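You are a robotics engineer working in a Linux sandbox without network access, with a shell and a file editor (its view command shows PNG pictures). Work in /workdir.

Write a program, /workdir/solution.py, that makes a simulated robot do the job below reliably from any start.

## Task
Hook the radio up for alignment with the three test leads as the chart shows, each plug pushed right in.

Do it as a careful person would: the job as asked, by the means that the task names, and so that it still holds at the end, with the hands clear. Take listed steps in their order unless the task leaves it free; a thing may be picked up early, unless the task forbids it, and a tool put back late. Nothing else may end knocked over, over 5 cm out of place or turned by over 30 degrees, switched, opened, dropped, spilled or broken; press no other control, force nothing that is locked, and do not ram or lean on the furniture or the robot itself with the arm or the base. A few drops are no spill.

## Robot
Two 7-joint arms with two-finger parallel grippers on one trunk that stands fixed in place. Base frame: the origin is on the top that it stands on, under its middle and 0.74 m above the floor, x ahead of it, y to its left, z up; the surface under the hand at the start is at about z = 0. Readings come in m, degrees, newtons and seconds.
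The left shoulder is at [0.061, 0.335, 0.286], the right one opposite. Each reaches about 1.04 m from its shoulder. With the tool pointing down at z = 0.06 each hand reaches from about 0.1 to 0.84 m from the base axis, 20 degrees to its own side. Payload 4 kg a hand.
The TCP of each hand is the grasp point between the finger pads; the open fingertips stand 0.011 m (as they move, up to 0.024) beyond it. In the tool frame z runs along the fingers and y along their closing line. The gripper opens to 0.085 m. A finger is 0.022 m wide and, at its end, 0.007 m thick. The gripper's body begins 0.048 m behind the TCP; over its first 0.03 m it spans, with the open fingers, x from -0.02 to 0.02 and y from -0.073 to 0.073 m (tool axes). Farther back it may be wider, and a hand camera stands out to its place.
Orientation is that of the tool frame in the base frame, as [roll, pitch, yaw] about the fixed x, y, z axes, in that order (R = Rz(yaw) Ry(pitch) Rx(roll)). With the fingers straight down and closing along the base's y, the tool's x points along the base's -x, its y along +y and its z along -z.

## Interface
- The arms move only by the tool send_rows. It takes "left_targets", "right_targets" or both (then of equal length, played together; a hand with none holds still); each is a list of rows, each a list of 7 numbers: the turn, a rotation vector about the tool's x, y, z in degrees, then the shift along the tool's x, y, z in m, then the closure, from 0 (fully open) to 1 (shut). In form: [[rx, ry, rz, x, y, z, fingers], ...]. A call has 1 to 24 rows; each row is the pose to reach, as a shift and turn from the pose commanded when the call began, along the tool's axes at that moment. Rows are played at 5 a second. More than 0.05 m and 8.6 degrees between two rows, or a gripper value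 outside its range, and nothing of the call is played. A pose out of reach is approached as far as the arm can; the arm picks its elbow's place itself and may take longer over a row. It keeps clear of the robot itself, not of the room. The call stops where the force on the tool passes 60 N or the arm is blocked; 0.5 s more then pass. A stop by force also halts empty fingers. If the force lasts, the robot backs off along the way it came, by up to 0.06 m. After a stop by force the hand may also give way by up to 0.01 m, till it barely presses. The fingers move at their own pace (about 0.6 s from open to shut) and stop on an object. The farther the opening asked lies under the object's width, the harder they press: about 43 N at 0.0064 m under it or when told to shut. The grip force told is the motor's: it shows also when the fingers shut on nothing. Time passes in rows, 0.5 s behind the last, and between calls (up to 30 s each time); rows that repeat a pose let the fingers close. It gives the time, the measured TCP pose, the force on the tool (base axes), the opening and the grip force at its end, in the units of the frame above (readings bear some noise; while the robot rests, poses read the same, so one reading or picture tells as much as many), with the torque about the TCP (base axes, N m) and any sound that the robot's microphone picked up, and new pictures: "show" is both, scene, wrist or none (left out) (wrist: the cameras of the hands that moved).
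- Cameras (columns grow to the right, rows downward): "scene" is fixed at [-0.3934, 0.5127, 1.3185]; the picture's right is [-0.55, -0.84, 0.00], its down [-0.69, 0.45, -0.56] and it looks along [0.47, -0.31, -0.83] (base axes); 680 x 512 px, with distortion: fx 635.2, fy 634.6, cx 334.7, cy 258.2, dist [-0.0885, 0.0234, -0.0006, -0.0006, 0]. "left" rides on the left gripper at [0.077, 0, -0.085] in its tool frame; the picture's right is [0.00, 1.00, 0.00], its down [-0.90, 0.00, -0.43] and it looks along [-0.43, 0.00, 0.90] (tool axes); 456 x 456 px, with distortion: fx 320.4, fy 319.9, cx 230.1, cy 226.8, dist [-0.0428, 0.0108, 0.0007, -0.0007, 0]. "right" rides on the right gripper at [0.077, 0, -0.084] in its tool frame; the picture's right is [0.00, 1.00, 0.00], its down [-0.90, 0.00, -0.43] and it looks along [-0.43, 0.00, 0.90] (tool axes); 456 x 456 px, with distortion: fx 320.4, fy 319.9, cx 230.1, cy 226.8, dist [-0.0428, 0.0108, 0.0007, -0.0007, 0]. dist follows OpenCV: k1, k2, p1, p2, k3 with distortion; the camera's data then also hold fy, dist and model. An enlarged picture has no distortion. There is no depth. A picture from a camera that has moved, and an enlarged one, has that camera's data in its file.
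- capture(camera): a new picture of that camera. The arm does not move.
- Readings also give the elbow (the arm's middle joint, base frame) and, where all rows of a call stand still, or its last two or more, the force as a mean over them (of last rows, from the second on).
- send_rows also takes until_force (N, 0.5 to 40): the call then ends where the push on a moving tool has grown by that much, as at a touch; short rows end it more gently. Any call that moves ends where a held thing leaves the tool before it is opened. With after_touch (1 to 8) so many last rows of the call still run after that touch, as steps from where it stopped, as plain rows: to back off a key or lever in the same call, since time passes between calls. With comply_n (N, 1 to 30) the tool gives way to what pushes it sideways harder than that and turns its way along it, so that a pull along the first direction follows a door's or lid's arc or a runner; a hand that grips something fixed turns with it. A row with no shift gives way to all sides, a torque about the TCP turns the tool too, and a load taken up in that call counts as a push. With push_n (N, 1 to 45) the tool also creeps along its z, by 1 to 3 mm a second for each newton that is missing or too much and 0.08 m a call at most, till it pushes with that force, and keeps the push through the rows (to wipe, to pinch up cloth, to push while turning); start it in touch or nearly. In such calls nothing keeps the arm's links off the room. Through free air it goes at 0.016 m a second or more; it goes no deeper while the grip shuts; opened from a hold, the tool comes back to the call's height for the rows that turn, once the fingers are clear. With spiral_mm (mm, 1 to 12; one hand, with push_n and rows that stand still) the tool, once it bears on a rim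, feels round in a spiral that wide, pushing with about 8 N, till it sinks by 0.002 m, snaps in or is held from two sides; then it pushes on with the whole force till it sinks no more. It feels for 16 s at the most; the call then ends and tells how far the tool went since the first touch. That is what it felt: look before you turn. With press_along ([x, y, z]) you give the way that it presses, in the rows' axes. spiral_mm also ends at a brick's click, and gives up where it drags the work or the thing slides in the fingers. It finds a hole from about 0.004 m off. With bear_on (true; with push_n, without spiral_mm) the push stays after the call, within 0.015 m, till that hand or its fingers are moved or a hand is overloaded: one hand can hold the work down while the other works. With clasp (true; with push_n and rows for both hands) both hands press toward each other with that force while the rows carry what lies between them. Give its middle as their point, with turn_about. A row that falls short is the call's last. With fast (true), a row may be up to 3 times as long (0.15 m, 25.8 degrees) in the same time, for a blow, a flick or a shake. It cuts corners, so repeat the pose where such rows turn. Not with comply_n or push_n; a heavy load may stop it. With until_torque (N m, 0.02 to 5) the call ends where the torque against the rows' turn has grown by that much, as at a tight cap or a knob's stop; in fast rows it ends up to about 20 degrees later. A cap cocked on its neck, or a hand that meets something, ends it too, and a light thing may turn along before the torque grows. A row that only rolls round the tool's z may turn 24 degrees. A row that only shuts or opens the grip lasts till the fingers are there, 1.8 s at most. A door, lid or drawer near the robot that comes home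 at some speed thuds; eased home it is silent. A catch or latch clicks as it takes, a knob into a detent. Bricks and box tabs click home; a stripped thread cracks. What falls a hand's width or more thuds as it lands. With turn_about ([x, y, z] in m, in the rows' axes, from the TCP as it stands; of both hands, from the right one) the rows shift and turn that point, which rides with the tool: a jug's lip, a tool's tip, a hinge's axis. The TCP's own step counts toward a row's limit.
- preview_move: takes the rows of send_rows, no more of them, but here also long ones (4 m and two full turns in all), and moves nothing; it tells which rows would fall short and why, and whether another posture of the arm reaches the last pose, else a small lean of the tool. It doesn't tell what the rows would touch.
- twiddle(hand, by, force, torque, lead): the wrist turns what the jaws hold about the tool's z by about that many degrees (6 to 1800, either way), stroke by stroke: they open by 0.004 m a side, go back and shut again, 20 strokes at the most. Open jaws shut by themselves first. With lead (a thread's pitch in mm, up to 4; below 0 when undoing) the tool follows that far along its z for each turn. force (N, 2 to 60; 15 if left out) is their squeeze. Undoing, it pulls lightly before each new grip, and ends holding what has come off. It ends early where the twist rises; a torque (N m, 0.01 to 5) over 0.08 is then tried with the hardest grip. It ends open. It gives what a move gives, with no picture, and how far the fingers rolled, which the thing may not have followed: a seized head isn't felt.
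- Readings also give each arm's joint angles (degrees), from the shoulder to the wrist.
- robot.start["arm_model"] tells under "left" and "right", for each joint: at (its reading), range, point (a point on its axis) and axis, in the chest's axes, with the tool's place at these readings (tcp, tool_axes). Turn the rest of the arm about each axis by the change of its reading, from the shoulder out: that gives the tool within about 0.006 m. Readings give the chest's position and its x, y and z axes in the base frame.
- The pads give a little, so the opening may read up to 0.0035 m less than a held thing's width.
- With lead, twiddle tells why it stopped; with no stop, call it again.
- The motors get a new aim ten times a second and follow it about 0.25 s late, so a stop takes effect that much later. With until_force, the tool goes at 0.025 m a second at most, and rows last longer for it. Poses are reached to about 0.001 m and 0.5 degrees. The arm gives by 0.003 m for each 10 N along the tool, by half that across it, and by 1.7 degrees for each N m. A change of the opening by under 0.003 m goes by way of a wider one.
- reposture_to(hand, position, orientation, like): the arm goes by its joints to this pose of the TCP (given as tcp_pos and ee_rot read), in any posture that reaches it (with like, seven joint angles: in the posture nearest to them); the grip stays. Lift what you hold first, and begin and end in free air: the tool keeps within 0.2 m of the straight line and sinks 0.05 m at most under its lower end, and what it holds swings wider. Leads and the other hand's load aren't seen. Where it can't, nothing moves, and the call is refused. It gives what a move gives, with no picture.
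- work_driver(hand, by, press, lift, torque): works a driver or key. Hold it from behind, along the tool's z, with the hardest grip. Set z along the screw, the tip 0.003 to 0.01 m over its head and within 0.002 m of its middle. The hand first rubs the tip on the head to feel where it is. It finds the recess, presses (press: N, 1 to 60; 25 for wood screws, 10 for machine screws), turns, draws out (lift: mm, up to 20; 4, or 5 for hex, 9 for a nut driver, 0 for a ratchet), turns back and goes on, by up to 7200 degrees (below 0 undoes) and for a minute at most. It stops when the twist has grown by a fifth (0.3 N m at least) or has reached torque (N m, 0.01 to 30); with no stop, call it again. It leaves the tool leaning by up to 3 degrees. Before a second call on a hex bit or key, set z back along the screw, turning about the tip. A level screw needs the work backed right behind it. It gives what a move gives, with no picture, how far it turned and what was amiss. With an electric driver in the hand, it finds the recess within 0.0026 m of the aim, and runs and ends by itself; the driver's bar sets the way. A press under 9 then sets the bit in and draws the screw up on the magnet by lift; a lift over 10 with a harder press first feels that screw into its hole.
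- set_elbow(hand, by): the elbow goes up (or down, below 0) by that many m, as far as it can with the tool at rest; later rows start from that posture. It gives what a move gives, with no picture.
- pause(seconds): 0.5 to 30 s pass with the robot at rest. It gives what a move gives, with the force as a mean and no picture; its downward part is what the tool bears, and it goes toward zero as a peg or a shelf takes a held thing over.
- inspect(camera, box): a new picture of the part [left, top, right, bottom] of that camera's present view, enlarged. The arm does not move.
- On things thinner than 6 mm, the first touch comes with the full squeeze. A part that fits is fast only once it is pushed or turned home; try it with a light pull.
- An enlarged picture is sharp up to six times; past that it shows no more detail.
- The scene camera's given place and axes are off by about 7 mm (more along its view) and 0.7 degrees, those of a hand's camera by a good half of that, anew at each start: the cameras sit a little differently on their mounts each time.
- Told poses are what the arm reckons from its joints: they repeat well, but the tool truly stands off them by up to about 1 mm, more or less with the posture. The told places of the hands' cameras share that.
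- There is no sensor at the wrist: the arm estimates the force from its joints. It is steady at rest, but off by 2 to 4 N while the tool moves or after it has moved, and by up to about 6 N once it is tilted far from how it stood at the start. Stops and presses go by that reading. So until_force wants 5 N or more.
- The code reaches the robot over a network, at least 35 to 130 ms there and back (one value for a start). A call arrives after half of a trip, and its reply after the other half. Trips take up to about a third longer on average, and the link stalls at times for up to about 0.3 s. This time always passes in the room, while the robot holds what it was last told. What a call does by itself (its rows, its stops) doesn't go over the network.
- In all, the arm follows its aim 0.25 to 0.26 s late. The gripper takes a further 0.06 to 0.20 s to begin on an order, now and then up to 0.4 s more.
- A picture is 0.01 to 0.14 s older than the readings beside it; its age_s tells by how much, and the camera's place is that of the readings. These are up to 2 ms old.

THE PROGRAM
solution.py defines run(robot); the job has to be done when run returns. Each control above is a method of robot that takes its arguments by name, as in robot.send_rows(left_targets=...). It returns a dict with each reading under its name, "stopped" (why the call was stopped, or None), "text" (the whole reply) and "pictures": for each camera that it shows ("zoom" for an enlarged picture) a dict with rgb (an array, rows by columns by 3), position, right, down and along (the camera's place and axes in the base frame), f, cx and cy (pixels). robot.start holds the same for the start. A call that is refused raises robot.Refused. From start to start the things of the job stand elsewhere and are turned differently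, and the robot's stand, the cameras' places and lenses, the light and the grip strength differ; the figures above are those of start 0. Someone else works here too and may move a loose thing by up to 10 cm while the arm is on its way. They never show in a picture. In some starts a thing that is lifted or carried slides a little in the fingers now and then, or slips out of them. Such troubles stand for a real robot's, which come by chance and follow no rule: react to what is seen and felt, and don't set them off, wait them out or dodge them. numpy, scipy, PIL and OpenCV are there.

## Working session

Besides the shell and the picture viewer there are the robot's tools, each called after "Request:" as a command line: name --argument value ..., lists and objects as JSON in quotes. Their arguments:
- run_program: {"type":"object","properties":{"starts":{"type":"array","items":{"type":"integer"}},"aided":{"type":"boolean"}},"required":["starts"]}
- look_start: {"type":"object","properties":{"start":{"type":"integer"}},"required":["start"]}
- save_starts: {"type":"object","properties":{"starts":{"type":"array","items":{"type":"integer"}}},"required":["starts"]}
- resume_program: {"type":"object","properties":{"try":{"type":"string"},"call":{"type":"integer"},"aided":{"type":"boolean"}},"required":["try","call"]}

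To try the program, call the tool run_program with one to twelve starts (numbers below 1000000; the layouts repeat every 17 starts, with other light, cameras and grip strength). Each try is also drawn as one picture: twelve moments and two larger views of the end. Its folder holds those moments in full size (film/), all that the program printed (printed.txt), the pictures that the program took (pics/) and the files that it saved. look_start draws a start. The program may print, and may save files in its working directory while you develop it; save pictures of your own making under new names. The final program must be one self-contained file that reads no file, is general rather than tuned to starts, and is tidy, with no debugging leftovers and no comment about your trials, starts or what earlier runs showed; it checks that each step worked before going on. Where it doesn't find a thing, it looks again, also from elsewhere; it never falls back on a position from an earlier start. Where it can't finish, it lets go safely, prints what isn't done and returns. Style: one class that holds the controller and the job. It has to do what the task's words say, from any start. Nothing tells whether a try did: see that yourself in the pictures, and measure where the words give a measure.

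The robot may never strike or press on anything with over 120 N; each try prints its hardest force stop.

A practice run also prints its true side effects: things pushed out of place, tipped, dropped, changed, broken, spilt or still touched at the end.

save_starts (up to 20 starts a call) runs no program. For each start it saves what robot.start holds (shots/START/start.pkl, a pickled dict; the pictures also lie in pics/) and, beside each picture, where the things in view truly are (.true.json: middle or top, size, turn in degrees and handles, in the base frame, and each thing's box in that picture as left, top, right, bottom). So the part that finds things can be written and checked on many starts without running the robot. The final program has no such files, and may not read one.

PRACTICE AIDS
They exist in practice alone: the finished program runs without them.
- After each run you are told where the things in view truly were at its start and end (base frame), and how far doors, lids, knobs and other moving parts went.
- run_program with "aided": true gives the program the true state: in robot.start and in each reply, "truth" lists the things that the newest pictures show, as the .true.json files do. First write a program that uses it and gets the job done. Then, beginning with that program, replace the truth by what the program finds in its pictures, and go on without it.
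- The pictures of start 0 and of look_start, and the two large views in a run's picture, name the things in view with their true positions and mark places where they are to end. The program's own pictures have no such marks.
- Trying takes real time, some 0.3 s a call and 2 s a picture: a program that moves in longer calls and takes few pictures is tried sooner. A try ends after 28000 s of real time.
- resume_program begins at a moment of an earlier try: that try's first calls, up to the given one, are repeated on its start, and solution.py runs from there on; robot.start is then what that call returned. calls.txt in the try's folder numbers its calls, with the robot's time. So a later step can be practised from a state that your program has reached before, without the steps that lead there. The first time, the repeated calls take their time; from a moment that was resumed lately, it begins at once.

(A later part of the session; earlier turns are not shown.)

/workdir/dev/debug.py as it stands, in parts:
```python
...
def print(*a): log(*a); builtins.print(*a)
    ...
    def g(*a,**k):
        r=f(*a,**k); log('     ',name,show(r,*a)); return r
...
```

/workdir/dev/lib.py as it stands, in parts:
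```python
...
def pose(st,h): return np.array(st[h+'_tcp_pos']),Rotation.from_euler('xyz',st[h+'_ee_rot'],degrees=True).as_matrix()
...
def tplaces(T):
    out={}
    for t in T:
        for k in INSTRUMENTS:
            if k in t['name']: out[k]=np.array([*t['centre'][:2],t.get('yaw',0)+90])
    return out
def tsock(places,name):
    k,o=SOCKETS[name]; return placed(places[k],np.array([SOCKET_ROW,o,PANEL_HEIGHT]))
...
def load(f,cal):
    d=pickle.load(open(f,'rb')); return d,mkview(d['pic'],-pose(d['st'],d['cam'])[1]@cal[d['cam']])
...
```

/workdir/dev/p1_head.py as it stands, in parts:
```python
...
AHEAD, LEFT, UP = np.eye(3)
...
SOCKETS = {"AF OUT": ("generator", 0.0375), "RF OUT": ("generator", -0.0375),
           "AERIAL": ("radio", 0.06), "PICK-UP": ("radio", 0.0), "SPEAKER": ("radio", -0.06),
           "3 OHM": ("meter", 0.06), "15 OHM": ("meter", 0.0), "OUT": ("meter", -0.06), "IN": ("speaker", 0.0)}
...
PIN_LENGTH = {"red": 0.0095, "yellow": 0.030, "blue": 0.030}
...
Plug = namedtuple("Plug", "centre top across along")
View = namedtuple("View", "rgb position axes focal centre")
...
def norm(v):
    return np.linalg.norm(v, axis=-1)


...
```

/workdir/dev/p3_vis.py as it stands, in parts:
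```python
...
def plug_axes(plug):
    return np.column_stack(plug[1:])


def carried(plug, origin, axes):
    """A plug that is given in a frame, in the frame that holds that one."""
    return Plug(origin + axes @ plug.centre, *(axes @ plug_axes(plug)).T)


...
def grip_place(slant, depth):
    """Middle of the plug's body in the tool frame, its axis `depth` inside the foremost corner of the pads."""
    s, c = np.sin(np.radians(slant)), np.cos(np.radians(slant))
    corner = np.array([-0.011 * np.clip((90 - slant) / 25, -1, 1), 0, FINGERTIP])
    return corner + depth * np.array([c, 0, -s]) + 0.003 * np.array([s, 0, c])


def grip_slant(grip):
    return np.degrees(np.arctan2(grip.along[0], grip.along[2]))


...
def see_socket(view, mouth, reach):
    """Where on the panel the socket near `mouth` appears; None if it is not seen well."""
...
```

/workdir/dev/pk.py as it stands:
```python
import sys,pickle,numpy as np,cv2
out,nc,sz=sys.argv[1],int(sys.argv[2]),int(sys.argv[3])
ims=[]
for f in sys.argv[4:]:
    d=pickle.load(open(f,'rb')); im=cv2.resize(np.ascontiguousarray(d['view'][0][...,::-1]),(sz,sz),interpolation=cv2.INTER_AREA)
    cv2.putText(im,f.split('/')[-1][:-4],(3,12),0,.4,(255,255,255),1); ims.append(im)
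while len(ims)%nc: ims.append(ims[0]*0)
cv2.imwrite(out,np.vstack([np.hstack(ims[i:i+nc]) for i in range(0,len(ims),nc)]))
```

Request:
run_program --starts '[1001,2005,3024,4015,5010,6010,7006,8017,9011,11022,12030,500004]'

```text
start 1001: the program ran to its end; ended at 422 s after 251 calls; force stops 0; side effects: tr red b is still touched; tr red lead is still touched; picture: runs/021_start1001/film.png
truly, at the start (base frame, m): red test lead middle [0.349, 0.456, 0.003]; red plug middle [0.247, 0.511, 0.007], turned -105.0 degrees; red plug middle [0.233, 0.458, 0.007], turned -105.0 degrees; yellow test lead middle [0.401, 0.316, 0.003]; yellow plug middle [0.299, 0.392, 0.007], turned -114.0 degrees; yellow plug middle [0.277, 0.342, 0.007], turned -114.0 degrees; blue test lead middle [0.458, -0.63, 0.003]; blue plug middle [0.361, -0.55, 0.007], turned -117.0 degrees; blue plug middle [0.336, -0.599, 0.007], turned -117.0 degrees; hook-up chart middle [0.449, -0.078, 0.133], turned -93.0 degrees; output meter middle [0.235, -0.194, 0.046], turned -90.0 degrees; signal generator middle [0.237, 0.181, 0.046], turned -90.0 degrees; portable radio middle [0.236, 0.001, 0.046], turned -90.0 degrees; test board middle [0.236, -0.087, 0.006], turned -90.0 degrees; test speaker middle [0.235, -0.364, 0.04], turned -90.0 degrees
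truly, at the end (base frame, m): red test lead middle [0.168, 0.103, 0.184]; red plug middle [0.196, 0.143, 0.084], turned 111.0 degrees; red plug middle [0.184, 0.096, 0.153], turned 177.0 degrees; yellow test lead middle [0.246, -0.129, 0.105]; yellow plug middle [0.196, -0.059, 0.074], turned 142.0 degrees; yellow plug middle [0.195, -0.194, 0.074], turned 33.0 degrees; blue test lead middle [0.248, -0.298, 0.103]; blue plug middle [0.195, -0.254, 0.074], turned -173.0 degrees; blue plug middle [0.195, -0.364, 0.074], turned 38.0 degrees; signal generator middle [0.236, 0.181, 0.046], turned -90.0 degrees; portable radio middle [0.236, 0.001, 0.046], turned -90.0 degrees; test board middle [0.236, -0.087, 0.006], turned -90.0 degrees; hook-up chart middle [0.449, -0.078, 0.133], turned -93.0 degrees; output meter middle [0.235, -0.194, 0.046], turned -90.0 degrees
Setback: the right hand finds no way to lay the plug down.
Setback: the right hand finds no way to lay the plug down.
Setback: the right hand finds no way to lay the plug down.
Setback: the right hand finds no way to lay the plug down.
CUT

start 2005: the program ran to its end; ended at 376 s after 225 calls; force stops 0; side effects: none; picture: runs/021_start2005/film.png
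truly, at the start (base frame, m): red test lead middle [0.437, 0.514, 0.003]; red plug middle [0.321, 0.519, 0.007], turned -79.0 degrees; red plug middle [0.331, 0.465, 0.007], turned -79.0 degrees; yellow test lead middle [0.496, 0.331, 0.003]; yellow plug middle [0.396, 0.408, 0.007], turned -115.0 degrees; yellow plug middle [0.372, 0.358, 0.007], turned -115.0 degrees; blue test lead middle [0.293, -0.619, 0.003]; blue plug middle [0.194, -0.542, 0.007], turned -115.0 degrees; blue plug middle [0.17, -0.592, 0.007], turned -115.0 degrees; hook-up chart middle [0.453, -0.021, 0.133], turned -85.0 degrees; signal generator middle [0.225, 0.186, 0.046], turned -90.0 degrees; test speaker middle [0.222, -0.359, 0.04], turned -90.0 degrees; portable radio middle [0.224, 0.006, 0.046], turned -90.0 degrees
truly, at the end (base frame, m): red test lead middle [0.228, 0.1, 0.1]; red plug middle [0.184, 0.148, 0.084], turned 111.0 degrees; red plug middle [0.184, 0.066, 0.084], turned 57.0 degrees; yellow test lead middle [0.233, -0.124, 0.105]; yellow plug middle [0.184, -0.054, 0.074], turned 131.0 degrees; yellow plug middle [0.183, -0.189, 0.074], turned 35.0 degrees; blue test lead middle [0.235, -0.296, 0.102]; blue plug middle [0.183, -0.249, 0.074], turned -170.0 degrees; blue plug middle [0.182, -0.359, 0.074], turned 39.0 degrees; test speaker middle [0.222, -0.359, 0.04], turned -90.0 degrees; output meter middle [0.223, -0.189, 0.046], turned -90.0 degrees; signal generator middle [0.225, 0.186, 0.046], turned -90.0 degrees
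All six plugs are in.

start 3024: the program ran to its end; ended at 393 s after 236 calls; force stops 0; side effects: none; picture: runs/021_start3024/film.png
truly, at the start (base frame, m): red test lead middle [0.349, 0.456, 0.003]; red plug middle [0.247, 0.511, 0.007], turned -105.0 degrees; red plug middle [0.233, 0.458, 0.007], turned -105.0 degrees; yellow test lead middle [0.401, 0.316, 0.003]; yellow plug middle [0.299, 0.392, 0.007], turned -114.0 degrees; yellow plug middle [0.277, 0.342, 0.007], turned -114.0 degrees; blue test lead middle [0.458, -0.63, 0.003]; blue plug middle [0.361, -0.55, 0.007], turned -117.0 degrees; blue plug middle [0.336, -0.599, 0.007], turned -117.0 degrees; hook-up chart middle [0.449, -0.078, 0.133], turned -93.0 degrees; output meter middle [0.235, -0.194, 0.046], turned -90.0 degrees; signal generator middle [0.237, 0.181, 0.046], turned -90.0 degrees; portable radio middle [0.236, 0.001, 0.046], turned -90.0 degrees; test board middle [0.236, -0.087, 0.006], turned -90.0 degrees; test speaker middle [0.235, -0.364, 0.04], turned -90.0 degrees
truly, at the end (base frame, m): red test lead middle [0.239, 0.098, 0.102]; red plug middle [0.196, 0.143, 0.084], turned 111.0 degrees; red plug middle [0.196, 0.062, 0.084], turned 46.0 degrees; yellow test lead middle [0.244, -0.127, 0.103]; yellow plug middle [0.196, -0.059, 0.074], turned 141.0 degrees; yellow plug middle [0.195, -0.194, 0.074], turned 52.0 degrees; blue test lead middle [0.248, -0.299, 0.102]; blue plug middle [0.195, -0.254, 0.074], turned -173.0 degrees; blue plug middle [0.195, -0.364, 0.074], turned 38.0 degrees; test speaker middle [0.235, -0.364, 0.04], turned -90.0 degrees; output meter middle [0.235, -0.194, 0.046], turned -90.0 degrees; signal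 generator middle [0.237, 0.181, 0.046], turned -90.0 degrees
All six plugs are in.

start 4015: the program ran to its end; ended at 399 s after 229 calls; force stops 0; side effects: none; picture: runs/021_start4015/film.png
truly, at the start (base frame, m): red test lead middle [0.362, 0.56, 0.004]; red plug middle [0.251, 0.602, 0.007], turned -102.0 degrees; red plug middle [0.249, 0.554, 0.007], turned -102.0 degrees; yellow test lead middle [0.274, 0.562, 0.003]; yellow plug middle [0.152, 0.526, 0.007], turned -61.0 degrees; yellow plug middle [0.179, 0.478, 0.007], turned -61.0 degrees; blue test lead middle [0.467, -0.418, 0.003]; blue plug middle [0.342, -0.44, 0.007], turned -68.0 degrees; blue plug middle [0.363, -0.491, 0.007], turned -68.0 degrees; hook-up chart middle [0.44, 0.068, 0.133], turned -89.0 degrees; portable radio middle [0.229, 0.077, 0.046], turned -91.0 degrees; test board middle [0.227, -0.01, 0.006], turned -91.0 degrees; output meter middle [0.225, -0.117, 0.046], turned -91.0 degrees; signal generator middle [0.234, 0.257, 0.046], turned -91.0 degrees; folded blue t-shirt middle [0.239, 0.938, 0.029], turned -89.0 degrees; test speaker middle [0.221, -0.287, 0.04], turned -91.0 degrees
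truly, at the end (base frame, m): red test lead middle [0.239, 0.167, 0.101]; red plug middle [0.193, 0.22, 0.084], turned 111.0 degrees; red plug middle [0.191, 0.138, 0.084], turned 27.0 degrees; yellow test lead middle [0.234, -0.051, 0.106]; yellow plug middle [0.188, 0.018, 0.074], turned 121.0 degrees; yellow plug middle [0.185, -0.117, 0.074], turned 26.0 degrees; blue test lead middle [0.232, -0.227, 0.103]; blue plug middle [0.183, -0.177, 0.074], turned 172.0 degrees; blue plug middle [0.181, -0.286, 0.074], turned 58.0 degrees; test speaker middle [0.221, -0.287, 0.04], turned -91.0 degrees; signal generator middle [0.234, 0.257, 0.046], turned -91.0 degrees
All six plugs are in.

start 5010: the program ran to its end; ended at 375 s after 248 calls; force stops 0; side effects: none; picture: runs/021_start5010/film.png
truly, at the start (base frame, m): red test lead middle [0.235, 0.252, 0.003]; red plug middle [0.121, 0.273, 0.007], turned -87.0 degrees; red plug middle [0.124, 0.218, 0.007], turned -87.0 degrees; yellow test lead middle [0.452, 0.242, 0.003]; yellow plug middle [0.352, 0.32, 0.007], turned -115.0 degrees; yellow plug middle [0.329, 0.27, 0.007], turned -115.0 degrees; blue test lead middle [0.382, -0.614, 0.003]; blue plug middle [0.26, -0.648, 0.007], turned -62.0 degrees; blue plug middle [0.286, -0.697, 0.007], turned -62.0 degrees; test speaker middle [0.225, -0.473, 0.04], turned -90.0 degrees; hook-up chart middle [0.435, -0.148, 0.133], turned -93.0 degrees; signal generator middle [0.222, 0.072, 0.046], turned -90.0 degrees; portable radio middle [0.223, -0.108, 0.046], turned -90.0 degrees
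truly, at the end (base frame, m): red test lead middle [0.229, -0.005, 0.097]; red plug middle [0.182, 0.034, 0.084], turned 121.0 degrees; red plug middle [0.182, -0.048, 0.084], turned 53.0 degrees; yellow test lead middle [0.237, -0.241, 0.103]; yellow plug middle [0.183, -0.168, 0.074], turned 161.0 degrees; yellow plug middle [0.184, -0.303, 0.074], turned 23.0 degrees; blue test lead middle [0.233, -0.404, 0.102]; blue plug middle [0.184, -0.363, 0.074], turned 150.0 degrees; blue plug middle [0.185, -0.473, 0.074], turned 39.0 degrees; test speaker middle [0.225, -0.473, 0.04], turned -90.0 degrees; output meter middle [0.224, -0.303, 0.046], turned -90.0 degrees; hook-up chart middle [0.435, -0.148, 0.133], turned -93.0 degrees; test board middle [0.223, -0.196, 0.006], turned -90.0 degrees; folded blue t-shirt middle [0.238, 0.738, 0.029], turned -89.0 degrees; yellow polishing cloth middle [0.569, 0.561, 0.017], its own corners [[0.551, 0.566, 0.001], [0.525, 0.491, 0.001], [0.628, 0.552, 0.001], [0.66, 0.613, 0.001]], 22% lying open; folded blue t-shirt middle [0.245, 0.741, 0.009], turned -91.0 degrees
All six plugs are in.

start 6010: the program ran to its end; ended at 391 s after 239 calls; force stops 0; side effects: none; picture: runs/021_start6010/film.png
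truly, at the start (base frame, m): red test lead middle [0.368, 0.55, 0.004]; red plug middle [0.258, 0.509, 0.007], turned -56.0 degrees; red plug middle [0.29, 0.465, 0.007], turned -55.0 degrees; yellow test lead middle [0.294, 0.457, 0.003]; yellow plug middle [0.176, 0.412, 0.007], turned -57.0 degrees; yellow plug middle [0.206, 0.366, 0.007], turned -57.0 degrees; blue test lead middle [0.384, -0.591, 0.003]; blue plug middle [0.295, -0.502, 0.007], turned -122.0 degrees; blue plug middle [0.266, -0.549, 0.007], turned -122.0 degrees; hook-up chart middle [0.446, -0.121, 0.133], turned -91.0 degrees; signal generator middle [0.231, 0.185, 0.046], turned -90.0 degrees; output meter middle [0.229, -0.19, 0.046], turned -90.0 degrees; portable radio middle [0.23, 0.005, 0.046], turned -90.0 degrees; test board middle [0.23, -0.083, 0.006], turned -90.0 degrees; test speaker middle [0.228, -0.36, 0.04], turned -90.0 degrees
truly, at the end (base frame, m): red test lead middle [0.235, 0.099, 0.098]; red plug middle [0.191, 0.065, 0.084], turned 60.0 degrees; yellow test lead middle [0.237, -0.125, 0.103]; yellow plug middle [0.19, -0.055, 0.074], turned 141.0 degrees; yellow plug middle [0.189, -0.19, 0.074], turned 67.0 degrees; blue test lead middle [0.241, -0.296, 0.102]; blue plug middle [0.188, -0.25, 0.074], turned -179.0 degrees; blue plug middle [0.188, -0.36, 0.074], turned 38.0 degrees; test speaker middle [0.228, -0.36, 0.04], turned -90.0 degrees; output meter middle [0.229, -0.191, 0.046], turned -90.0 degrees; signal generator middle [0.231, 0.185, 0.046], turned -90.0 degrees; hook-up chart middle [0.446, -0.121, 0.133], turned -91.0 degrees
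All six plugs are in.

start 7006: the program ran to its end; ended at 288 s after 170 calls; force stops 0; side effects: tr blue a is still touched; picture: runs/021_start7006/film.png
truly, at the start (base frame, m): red test lead middle [0.288, 0.58, 0.003]; red plug middle [0.195, 0.624, 0.007], turned -120.0 degrees; red plug middle [0.167, 0.576, 0.007], turned -120.0 degrees; yellow test lead middle [0.434, 0.533, 0.003]; yellow plug middle [0.308, 0.546, 0.007], turned -84.0 degrees; yellow plug middle [0.314, 0.492, 0.007], turned -84.0 degrees; blue test lead middle [0.29, -0.385, 0.003]; blue plug middle [0.167, -0.415, 0.007], turned -64.0 degrees; blue plug middle [0.192, -0.464, 0.007], turned -64.0 degrees; hook-up chart middle [0.444, 0.036, 0.133], turned -91.0 degrees; output meter middle [0.23, -0.052, 0.046], turned -90.0 degrees; portable radio middle [0.23, 0.143, 0.046], turned -90.0 degrees; test board middle [0.23, 0.055, 0.006], turned -90.0 degrees; test speaker middle [0.23, -0.222, 0.04], turned -90.0 degrees
truly, at the end (base frame, m): red test lead middle [0.234, 0.238, 0.102]; red plug middle [0.19, 0.285, 0.084], turned 111.0 degrees; red plug middle [0.19, 0.204, 0.084], turned 38.0 degrees; yellow test lead middle [0.434, 0.533, 0.003]; yellow plug middle [0.308, 0.546, 0.007], turned -84.0 degrees; yellow plug middle [0.314, 0.492, 0.007], turned -84.0 degrees; blue test lead middle [0.261, -0.206, 0.358]; blue plug middle [0.261, -0.194, 0.503], turned -179.0 degrees; blue plug middle [0.258, -0.223, 0.138], turned 170.0 degrees; test speaker middle [0.258, -0.208, 0.08], turned -2.0 degrees; output meter middle [0.232, -0.05, 0.046], turned -92.0 degrees; hook-up chart middle [0.459, 0.044, 0.133], turned -87.0 degrees
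Setback: the blue plug does not go into IN.
Setback: the blue plug does not go into IN.
Setback: no blue plug is seen hanging.
Setback: no blue plug is seen hanging.
CUT

start 8017: the program ran to its end; ended at 423 s after 243 calls; force stops 0; side effects: none; picture: runs/021_start8017/film.png
truly, at the start (base frame, m): red test lead middle [0.427, 0.304, 0.003]; red plug middle [0.357, 0.397, 0.007], turned -129.0 degrees; red plug middle [0.322, 0.354, 0.007], turned -129.0 degrees; yellow test lead middle [0.257, 0.212, 0.003]; blue test lead middle [0.312, -0.604, 0.003]; blue plug middle [0.194, -0.647, 0.007], turned -57.0 degrees; blue plug middle [0.224, -0.693, 0.007], turned -57.0 degrees; test speaker middle [0.238, -0.488, 0.04], turned -89.0 degrees; hook-up chart middle [0.45, -0.2, 0.133], turned -93.0 degrees; signal generator middle [0.231, 0.057, 0.046], turned -89.0 degrees; portable radio middle [0.233, -0.123, 0.046], turned -89.0 degrees
truly, at the end (base frame, m): red test lead middle [0.246, -0.027, 0.107]; red plug middle [0.191, 0.018, 0.084], turned 130.0 degrees; red plug middle [0.192, -0.064, 0.084], turned 5.0 degrees; yellow test lead middle [0.25, -0.253, 0.103]; yellow plug middle [0.196, -0.319, 0.074], turned 41.0 degrees; blue test lead middle [0.246, -0.421, 0.102]; blue plug middle [0.196, -0.379, 0.074], turned 152.0 degrees; blue plug middle [0.198, -0.489, 0.074], turned 39.0 degrees; test speaker middle [0.238, -0.488, 0.04], turned -89.0 degrees; output meter middle [0.236, -0.319, 0.046], turned -89.0 degrees; hook-up chart middle [0.45, -0.2, 0.133], turned -93.0 degrees; test board middle [0.234, -0.211, 0.006], turned -89.0 degrees; folded blue t-shirt middle [0.238, 0.738, 0.029], turned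 -89.0 degrees; yellow polishing cloth middle [0.569, 0.561, 0.017], its own corners [[0.551, 0.566, 0.001], [0.525, 0.491, 0.001], [0.628, 0.552, 0.001], [0.66, 0.613, 0.001]], 22% lying open; portable radio middle [0.233, -0.123, 0.046], turned -89.0 degrees
All six plugs are in.

start 9011: the program ran to its end; ended at 367 s after 228 calls; force stops 0; side effects: none; picture: runs/021_start9011/film.png
truly, at the start (base frame, m): red test lead middle [0.378, 0.461, 0.003]; red plug middle [0.264, 0.485, 0.007], turned -89.0 degrees; red plug middle [0.265, 0.43, 0.007], turned -89.0 degrees; yellow test lead middle [0.472, 0.406, 0.003]; yellow plug middle [0.347, 0.419, 0.007], turned -85.0 degrees; yellow plug middle [0.353, 0.365, 0.007], turned -83.0 degrees; blue test lead middle [0.246, -0.508, 0.003]; blue plug middle [0.117, -0.516, 0.007], turned -63.0 degrees; blue plug middle [0.142, -0.565, 0.007], turned -63.0 degrees; signal generator middle [0.222, 0.145, 0.046], turned -90.0 degrees; test speaker middle [0.225, -0.4, 0.04], turned -90.0 degrees
truly, at the end (base frame, m): red test lead middle [0.228, 0.072, 0.096]; red plug middle [0.182, 0.107, 0.084], turned 110.0 degrees; red plug middle [0.183, 0.025, 0.084], turned 89.0 degrees; yellow test lead middle [0.234, -0.165, 0.105]; yellow plug middle [0.183, -0.095, 0.074], turned 141.0 degrees; yellow plug middle [0.184, -0.23, 0.074], turned 45.0 degrees; blue test lead middle [0.234, -0.341, 0.102]; blue plug middle [0.184, -0.29, 0.074], turned 144.0 degrees; blue plug middle [0.185, -0.4, 0.074], turned 38.0 degrees; test speaker middle [0.225, -0.4, 0.04], turned -90.0 degrees; output meter middle [0.224, -0.23, 0.046], turned -90.0 degrees; hook-up chart middle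 [0.44, -0.143, 0.133], turned -91.0 degrees; signal generator middle [0.222, 0.145, 0.046], turned -90.0 degrees
All six plugs are in.

start 11022: the program ran to its end; ended at 420 s after 231 calls; force stops 0; side effects: none; picture: runs/021_start11022/film.png
truly, at the start (base frame, m): red test lead middle [0.466, 0.724, 0.003]; red plug middle [0.351, 0.705, 0.007], turned -67.0 degrees; red plug middle [0.373, 0.654, 0.007], turned -67.0 degrees; yellow test lead middle [0.256, 0.616, 0.003]; yellow plug middle [0.129, 0.612, 0.007], turned -76.0 degrees; yellow plug middle [0.143, 0.558, 0.007], turned -76.0 degrees; blue test lead middle [0.29, -0.298, 0.003]; blue plug middle [0.174, -0.349, 0.007], turned -54.0 degrees; blue plug middle [0.206, -0.393, 0.007], turned -54.0 degrees; hook-up chart middle [0.439, 0.123, 0.133], turned -89.0 degrees; output meter middle [0.236, 0.01, 0.046], turned -90.0 degrees; test speaker middle [0.237, -0.16, 0.04], turned -90.0 degrees; test board middle [0.235, 0.117, 0.006], turned -90.0 degrees; portable radio middle [0.234, 0.205, 0.046], turned -90.0 degrees
truly, at the end (base frame, m): red test lead middle [0.247, 0.291, 0.103]; red plug middle [0.193, 0.347, 0.084], turned 141.0 degrees; red plug middle [0.194, 0.265, 0.084], turned 11.0 degrees; yellow test lead middle [0.236, 0.078, 0.101]; yellow plug middle [0.195, 0.145, 0.074], turned 111.0 degrees; yellow plug middle [0.196, 0.01, 0.074], turned 37.0 degrees; blue test lead middle [0.241, -0.097, 0.1]; blue plug middle [0.196, -0.05, 0.074], turned 140.0 degrees; blue plug middle [0.197, -0.16, 0.074], turned 69.0 degrees; signal generator middle [0.233, 0.385, 0.046], turned -90.0 degrees; test speaker middle [0.237, -0.16, 0.04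], turned -90.0 degrees; portable radio middle [0.234, 0.205, 0.046], turned -90.0 degrees; hook-up chart middle [0.439, 0.123, 0.133], turned -89.0 degrees
All six plugs are in.

start 12030: the program ran to its end; ended at 403 s after 244 calls; force stops 0; side effects: none; picture: runs/021_start12030/film.png
truly, at the start (base frame, m): red test lead middle [0.381, 0.43, 0.003]; red plug middle [0.291, 0.502, 0.007], turned -112.0 degrees; red plug middle [0.265, 0.452, 0.007], turned -114.0 degrees; yellow test lead middle [0.385, 0.387, 0.005]; yellow plug middle [0.26, 0.407, 0.007], turned -91.0 degrees; yellow plug middle [0.264, 0.351, 0.007], turned -84.0 degrees; blue test lead middle [0.392, -0.584, 0.003]; blue plug middle [0.273, -0.541, 0.007], turned -97.0 degrees; blue plug middle [0.266, -0.596, 0.007], turned -97.0 degrees; hook-up chart middle [0.448, -0.056, 0.133], turned -87.0 degrees; signal generator middle [0.235, 0.162, 0.046], turned -91.0 degrees; portable radio middle [0.233, -0.018, 0.046], turned -91.0 degrees; output meter middle [0.231, -0.213, 0.046], turned -91.0 degrees; test board middle [0.233, -0.106, 0.006], turned -91.0 degrees; test speaker middle [0.229, -0.383, 0.04], turned -91.0 degrees
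truly, at the end (base frame, m): red test lead middle [0.237, 0.075, 0.101]; red plug middle [0.195, 0.124, 0.084], turned 111.0 degrees; red plug middle [0.194, 0.042, 0.084], turned 60.0 degrees; yellow test lead middle [0.242, -0.149, 0.105]; yellow plug middle [0.193, -0.078, 0.074], turned 140.0 degrees; yellow plug middle [0.191, -0.213, 0.074], turned 35.0 degrees; blue test lead middle [0.242, -0.318, 0.102]; blue plug middle [0.19, -0.273, 0.074], turned 175.0 degrees; blue plug middle [0.189, -0.383, 0.074], turned 39.0 degrees; test speaker middle [0.229, -0.384, 0.04], turned -91.0 degrees; output meter middle [0.231, -0.214, 0.046], turned -91.0 degrees; signal generator middle [0.235, 0.161, 0.046], turned -91.0 degrees
All six plugs are in.

start 500004: the program ran to its end; ended at 390 s after 222 calls; force stops 0; side effects: none; picture: runs/021_start500004/film.png
truly, at the start (base frame, m): red test lead middle [0.27, 0.414, 0.003]; red plug middle [0.162, 0.36, 0.007], turned -88.0 degrees; yellow test lead middle [0.376, 0.29, 0.003]; yellow plug middle [0.282, 0.374, 0.007], turned -120.0 degrees; yellow plug middle [0.255, 0.326, 0.007], turned -120.0 degrees; blue test lead middle [0.401, -0.556, 0.003]; blue plug middle [0.278, -0.527, 0.007], turned -91.0 degrees; blue plug middle [0.278, -0.582, 0.007], turned -91.0 degrees; hook-up chart middle [0.446, -0.091, 0.133], turned -89.0 degrees; signal generator middle [0.239, 0.155, 0.046], turned -92.0 degrees; output meter middle [0.229, -0.22, 0.046], turned -92.0 degrees; portable radio middle [0.234, -0.025, 0.046], turned -92.0 degrees; test board middle [0.232, -0.113, 0.006], turned -92.0 degrees; test speaker middle [0.225, -0.39, 0.04], turned -92.0 degrees
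truly, at the end (base frame, m): red test lead middle [0.229, 0.061, 0.099]; red plug middle [0.198, 0.118, 0.084], turned 110.0 degrees; red plug middle [0.196, 0.036, 0.084], turned 97.0 degrees; yellow test lead middle [0.241, -0.154, 0.104]; yellow plug middle [0.193, -0.084, 0.074], turned 141.0 degrees; yellow plug middle [0.19, -0.219, 0.074], turned 43.0 degrees; blue test lead middle [0.238, -0.324, 0.101]; blue plug middle [0.188, -0.279, 0.074], turned 162.0 degrees; blue plug middle [0.185, -0.389, 0.074], turned 41.0 degrees; test speaker middle [0.225, -0.39, 0.04], turned -92.0 degrees; output meter middle [0.23, -0.22, 0.046], turned -91.0 degrees; signal generator middle [0.239, 0.155, 0.046], turned -91.0 degrees
All six plugs are in.
```

```bash
cd /workdir; f(){ sed -E 's/ q \[.*\] w/ w/; s/ cpu.*//; s/ \[\]$//' | cut -c1-130; }; tail -62 runs/021_start1001/log.txt | head -48 | f; echo ------; awk '/STEP.*blue/{n++} n>=3' runs/021_start7006/log.txt | head -62 | f
```

```text
    look 217 follow_instrument left 
      locate [ 0.237  0.003 -0.767] 0.51
  #217 372.1 right AERIAL [0.207 0.057 0.13 ] way 30 w 0.0148
    look 219 sight_plug right
      see_gripped [-7.1 -0.1  3.5] sw 7.3 0.46
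      see_socket [ 1.4 -2.6  0.7]
    look 220 sight_plug left
      see_over_socket d [0. 0. 0.] sw 0.0 tip [ -3.6  -1.  -17. ]
      held right slant 41.6 [ 1.1 -0.4  3.2]
    look 223 sight_plug right
      see_gripped [-0.   0.6 -0. ] sw 0.0 0.50
      see_socket [ 1.1 -2.8  0.2]
    look 224 sight_plug left
      see_over_socket d [0. 0. 0.] sw 0.0 tip [ 0.2  0.7 -7.1]
      held right slant 41.6 [1.1 0.1 3.2]
    F 227 [-1.5, 0.6, -2.3] [1.6, -3.9, 25.3]
    look 228 sight_grip right
      see_gripped [ 0.  -1.1  0. ] sw 0.0 0.40
      held right slant 41.6 [ 1.2 -1.   3.2]
   push False [ 0.8  0.8 21.8]
    look 230 sight_grip right
      see_gripped [-0.   0.3 -0. ] sw 0.0 0.42
      held right slant 41.6 [ 1.2 -0.7  3.2]
    look 232 seat right
      see_plug [200.5  71.7  88.7] [-0.01 -0.02 -1.  ] 0.00
  #233 388.5 right withdraw [ 0.29  -0.093  0.231] way 29 w 0.0344
 STEP after call 234 red
  #234 391.7 left its rest [0.3  0.45 0.34] way 45 w 0.0336
  #236 398.8 right look for the red lead [ 0.195 -0.109  0.348] way -60 w 0.0851
    look 238 search right 
    look 239 search right
      see_plug [192.7 131.8  98.8] [-0.87  0.5  -0.  ] 0.16
      see_plug [190.5 125.7  94.2] [-0.67 -0.62  0.42] 0.22
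    look 240 search right
      see_plug [184.5  80.5  74.9] [-0.05 -1.   -0.  ] 0.66
  #241 411.1 right the red plug [0.185 0.099 0.143] way 92 w 0.0344
    look 244 look_again right
      see_plug [183.1  80.4  74.8] [-0.05 -1.   -0.  ] 0.87
   feel [ 0.2 -0.3 -0.3] [ 1.1 -0.9 -0.2]
 STEP after call 247 red
    look 248 sight_grip right
      see_gripped [ 0.1  0.4 -1.2] sw -0.0 0.53
      held right slant 60.1 [ 6.2  0.5 -1.5]
Setback: the right hand finds no way to lay the plug down.
 STEP after call 248 red
    look 249 sight_grip right
      see_gripped [ 0.   0.1 -0. ] sw 0.0 0.50
      held right slant 60.1 [ 6.2  0.7 -1.5]
------
 STEP after call 108 blue
    look 109 sight_grip left
      see_gripped [-0.  -0.3  0. ] sw 0.0 0.87
      held left slant 34.6 [ 9.5  0.1 -0.6]
    look 110 sight_grip right
      see_gripped [ 0.   0.1 -0. ] sw 0.0 0.80
      held right slant 34.9 [6.6 0.2 0.5]
  #110 207.4 left watch IN [ 0.232 -0.033  0.241] way 45 w 0.0141
    look 112 follow_instrument left 
      locate [ 0.23  -0.219 -0.067] 0.43
  #112 211.3 right IN [ 0.206 -0.229  0.151] way 20 w 0.0141
    look 114 sight_plug right
      see_gripped [-0. -0. -0.] sw 0.0 0.78
      see_socket [0.7 1.1 0.7]
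    look 115 sight_plug left
      see_over_socket d [-0.6 -0.   0.9] sw 6.7 tip [  5.3   0.4 -19.4]
      held right slant 41.6 [5.4 0.1 2. ]
    look 117 sight_plug right
      see_gripped [-0.   0.2  0. ] sw 0.0 0.77
      see_socket [0.4 0.7 0.5]
    look 118 sight_plug left
      see_over_socket d [-7.   0.3  2.9] sw 7.6 tip [-1.5 -0.2 -4.7]
      held right slant 49.2 [-2.7  0.4  4.7]
    F 121 [2.2, 1.0, -0.6] [1.4, -1.8, 21.6]
    look 122 sight_grip right
      see_gripped [ 7.9  0.  -2.2] sw -9.5 0.73
      held right slant 39.7 [6.  0.3 1.5]
    F 123 [2.4, 1.2, -0.4] [-4.0, 0.7, 15.4]
    look 124 sight_grip right
      see_gripped [-4.6  0.  -8.3] sw 2.7 0.34
      held right slant 42.4 [ 1.7  0.3 -6.6]
    F 125 [2.4, 1.2, -0.4] [-4.5, 0.9, 19.3]
    look 126 sight_grip right
      see_gripped [-0.  -0.1  0. ] sw 0.0 0.35
      held right slant 42.4 [ 1.7  0.2 -6.6]
    F 127 [2.2, 1.2, -0.6] [-4.6, 1.2, 19.4]
    look 128 sight_grip right
      see_gripped [-0.  -0.1 -0. ] sw 0.0 0.35
      held right slant 42.4 [ 1.7  0.1 -6.6]
    F 129 [2.6, 1.3, -0.2] [-6.0, 1.5, 14.0]
    look 130 sight_grip right
      see_gripped [-5.3 -0.2 -6.8] sw -17.6 0.37
      held right slant 24.5 [ -6.6  -0.3 -11.9]
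   push False [-3.4  1.5 27.7]
    look 132 sight_grip right
      see_gripped [1.8 0.4 1.2] sw -12.8 0.41
      held right slant 11.6 [-6.5 -0.1 -9.4]
    F 133 [1.7, 1.0, -0.1] [-0.5, -1.2, -11.1]
    look 134 sight_plug right
      see_gripped [ 8.8 -0.4  1.1] sw 6.7 0.45
      see_socket None
    F 135 [1.9, 1.8, 0.3] [0.2, 0.2, -12.3]
Setback: the blue plug does not go into IN.
 STEP after call 135 blue
    look 136 sight_grip left
      see_gripped [1.3 0.4 0.8] sw 2.9 0.87
      held left slant 37.5 [10.7  0.4  0.7]
    look 137 sight_grip right
      see_gripped [ 8.3 -0.1  1.4] sw 5.6 0.45
      held right slant 17.3 [ 2.3  0.2 -7.8]
    F 138 [2.3, 1.7, 0.7] [0.2, 0.3, -12.0]
  #137 236.8 left watch IN [ 0.231 -0.033  0.241] way 45 w 0.0141
```

```bash
cd /workdir; python3 dev/pk.py dev/v.png 4 360 runs/021_start1001/d{219,220,224,228}* runs/021_start7006/d{114,115,117,118,122,124,130,134}* && echo ok; grep -B1 -A2 sight_grip runs/021_start1001/log.txt | sed -n '/look 19[0-9]/,/look 21[0-9]/p' | cut -c1-100;  grep -A2 "21[0-9] sight_grip" runs/021_start1001/log.txt
```

```text
ok
    look 193 sight_grip left []
      see_gripped [-0.  -0.2 -0. ] sw 0.0 0.80
      held left slant 35.3 [ 6.3 -0.3  0.2]
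    look 194 sight_grip right []
      see_gripped [ 0.   0.2 -0. ] sw -0.0 0.52
      held right slant 34.4 [ 9.   0.  -0.5]
--
 STEP after call 213 red
    look 214 sight_grip right []
    look 214 sight_grip right []
      see_gripped [ 0.  -0.2 -0. ] sw -0.0 0.47
      held right slant 34.4 [ 9.  -0.2 -0.5]
```

View /workdir/dev/v.png

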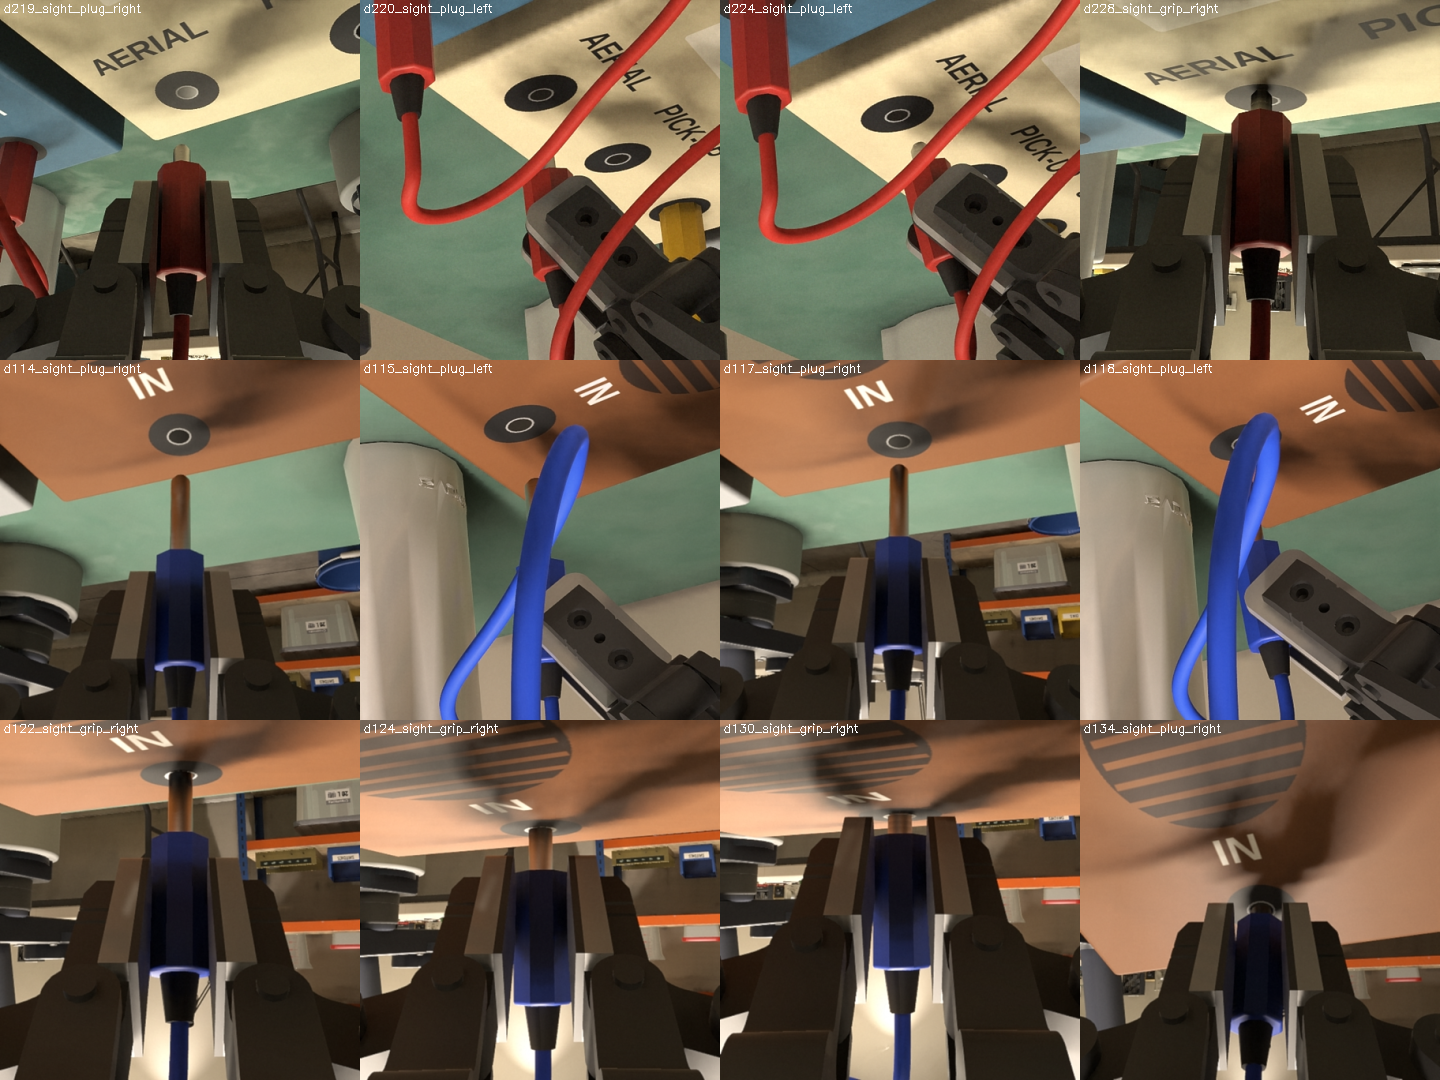

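```bash
cd /workdir; cat > dev/grips.py <<'E'
exec(open('/workdir/dev/lib.py').read())
import re,os
def ld(f):
    d=pickle.load(open(f,'rb')); d['v']=View(np.float32(d['view'][0]),*d['view'][1:]); d['f']=f; return d
def episodes(runs):
    """per plug: hand, grasp-time grip, first own look, list of (own,side) files"""
    for r in runs:
        fs=sorted(glob.glob(r+'/d*.pkl')); first={}; pairs=[]; i=0
        while i<len(fs):
            f=fs[i]; h=f[:-4].split('_')[-1]
            if 'hanging' in f or 'look_again' in f: first.pop(h,None)
            if ('grips_well' in f or 'sight_grip' in f) and h not in first: first[h]=f
            if 'sight_plug' in f and i+1<len(fs) and 'sight_plug' in fs[i+1] and not fs[i+1].endswith(h+'.pkl'): pairs.append((f,fs[i+1])); i+=1; ph=h
            elif pairs: yield ph,first[ph],pairs; pairs=[]
            i+=1
def name_of(d,plug):
    return min(SOCKETS,key=lambda n:norm((tsock(d['places'],n)-plug.centre)[:2]))
def tip(p,c): return p.centre+p.along*(.016+PIN_LENGTH[c])
if __name__=='__main__':
    R=[]
    for h,f0,pairs in episodes(sorted(glob.glob('runs/01[89]*')+glob.glob('runs/020*'))):
        d0=ld(f0); g=Plug(*d0['held'][h]); d=ld(pairs[1][0]); c=d['colour']; p=carried(g,*pose(d['st'],h)); n=name_of(d,p)
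        m=see_socket(d['v'],tsock(d['places'],n),.012); tp=tplaces(d['truth'])
        t=min((t for t in d['truth'] if t['name']==c+' plug'),key=lambda t:norm(t['centre']-p.centre))
        fs=[x for x in sorted(glob.glob(os.path.dirname(f0)+'/d*seat*')) if x>pairs[1][0]][0]
        ts=min((t for t in ld(fs)['truth'] if t['name']==c+' plug'),key=lambda t:norm(t['centre']-p.centre))
        if ts['tilt']>5: continue
        mid=p.centre+p.along*(PIN_LENGTH[c]-.01)/2; home=m+UP*(.016-(PIN_LENGTH[c]-.01)/2)
        e=((mid-home)-(np.array(t['centre'])-ts['centre']))@plug_axes(p)*1000
        bench=(g.centre-grip_place(grip_slant(g),0))@g.top<.0078
        R.append([bench,d['st'][h+'_width']*1000,*e,np.degrees(np.arccos(-p.along[2])),t['tilt']])
    R=np.array(R)
    for b in (1,0):
        r=R[R[:,0]==b]; print('bench' if b else 'air',len(r),r.mean(0),r.std(0),r.min(0),r.max(0),sep='\n')
    print(R[(abs(R[:,2])>2.2)|(R[:,1]>14.2)|(R[:,5]>4)].round(1))
E
python3 dev/grips.py
```

```text
bench
49
[ 1.   13.98 -0.66  0.01  0.16  2.36  0.69]
[0.   0.07 1.07 0.53 1.31 2.55 1.68]
[ 1.   13.9  -3.02 -1.45 -4.75  0.22  0.  ]
[ 1.   14.1   1.77  1.    1.61 11.17  9.  ]
air
47
[ 0.   14.24 -1.91 -0.22  1.21  1.98  0.62]
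[0.   0.39 0.83 0.52 0.86 1.09 1.19]
[ 0.   13.5  -3.73 -1.22 -1.85  0.33  0.  ]
[ 0.   14.8   0.51  0.89  2.55  6.51  8.  ]
[[ 0.  13.9 -2.6 -0.9  1.5  2.3  0. ]
 [ 0.  14.  -3.  -0.2  0.1  3.   1. ]
 [ 0.  14.  -2.6 -0.7 -1.8  1.3  0. ]
 [ 0.  14.8 -1.8 -1.  -0.5  0.7  0. ]
 [ 0.  14.7 -2.9 -0.4  1.6  1.9  1. ]
 [ 0.  14.7 -3.7  0.7  2.3  3.1  0. ]
 [ 0.  14.5 -2.2  0.4  0.9  2.5  0. ]
 [ 0.  14.8 -1.9 -0.   0.8  0.8  0. ]
 [ 0.  14.8 -2.3 -0.2  2.3  1.7  0. ]
 [ 1.  14.  -1.7  0.4  1.4  4.2  1. ]
 [ 0.  14.8 -1.2  0.   1.1  1.4  1. ]
 [ 0.  14.3 -1.2  0.1  2.1  1.4  1. ]
 [ 1.  14.   1.6 -0.3  0.   6.5  0. ]
 [ 1.  13.9 -2.  -1.4 -0.2  6.8  0. ]
 [ 0.  13.9 -1.3  0.   1.3  6.5  8. ]
 [ 1.  13.9 -1.3  0.  -4.7  6.2  0. ]
 [ 0.  14.3 -1.6  0.1  1.1  1.2  1. ]
 [ 0.  14.  -2.6 -0.7 -0.2  3.9  1. ]
 [ 0.  13.5 -0.8 -0.6  0.4  4.1  0. ]
 [ 0.  13.9 -2.5  0.4  0.6  0.3  0. ]
 [ 0.  13.9 -3.1 -0.6  1.3  2.1  0. ]
 [ 1.  14.1 -1.5 -0.3  1.4  5.9  1. ]
 [ 0.  14.8 -2.4  0.4  1.5  2.5  1. ]
 [ 0.  14.1 -2.4 -0.4  1.1  0.4  0. ]
 [ 0.  14.1 -2.8 -0.   2.1  2.9  1. ]
 [ 1.  14.1  1.8 -0.3 -2.5  5.   1. ]
 [ 0.  14.8 -1.8 -0.6  1.1  1.6  0. ]
 [ 0.  14.4 -2.3  0.8  1.8  2.8  0. ]
 [ 0.  14.4 -2.6 -0.4  1.2  1.4  1. ]
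 [ 0.  14.8 -1.7 -0.4  1.9  1.   1. ]
 [ 1.  13.9 -1.8 -0.7  1.3  9.5  9. ]
 [ 0.  13.9 -2.3 -0.3  1.6  1.4  0. ]
 [ 0.  14.3 -2.6  0.   2.5  3.   1. ]
 [ 0.  14.3 -2.  -1.2  2.1  2.3  0. ]
 [ 0.  14.8 -1.4 -1.1  1.7  0.7  1. ]
 [ 0.  14.5 -1.1 -1.1  1.3  1.2  1. ]
 [ 0.  14.4 -2.5  0.2  1.6  1.7  0. ]
 [ 0.  13.7 -2.4 -0.3  1.2  1.4  0. ]
 [ 0.  14.8 -2.   0.   1.8  2.   1. ]
 [ 0.  14.8 -1.3  0.3  1.3  1.7  0. ]
 [ 1.  14.  -1.1  0.8  0.6 11.2  8. ]
 [ 0.  14.  -2.8 -0.4  0.7  0.3  0. ]
 [ 1.  14.  -3.  -0.3  0.2  7.   0. ]
 [ 1.  14.  -1.6  0.7  0.8  5.3  0. ]
 [ 0.  14.7 -2.2 -0.7  1.5  2.1  1. ]]
```

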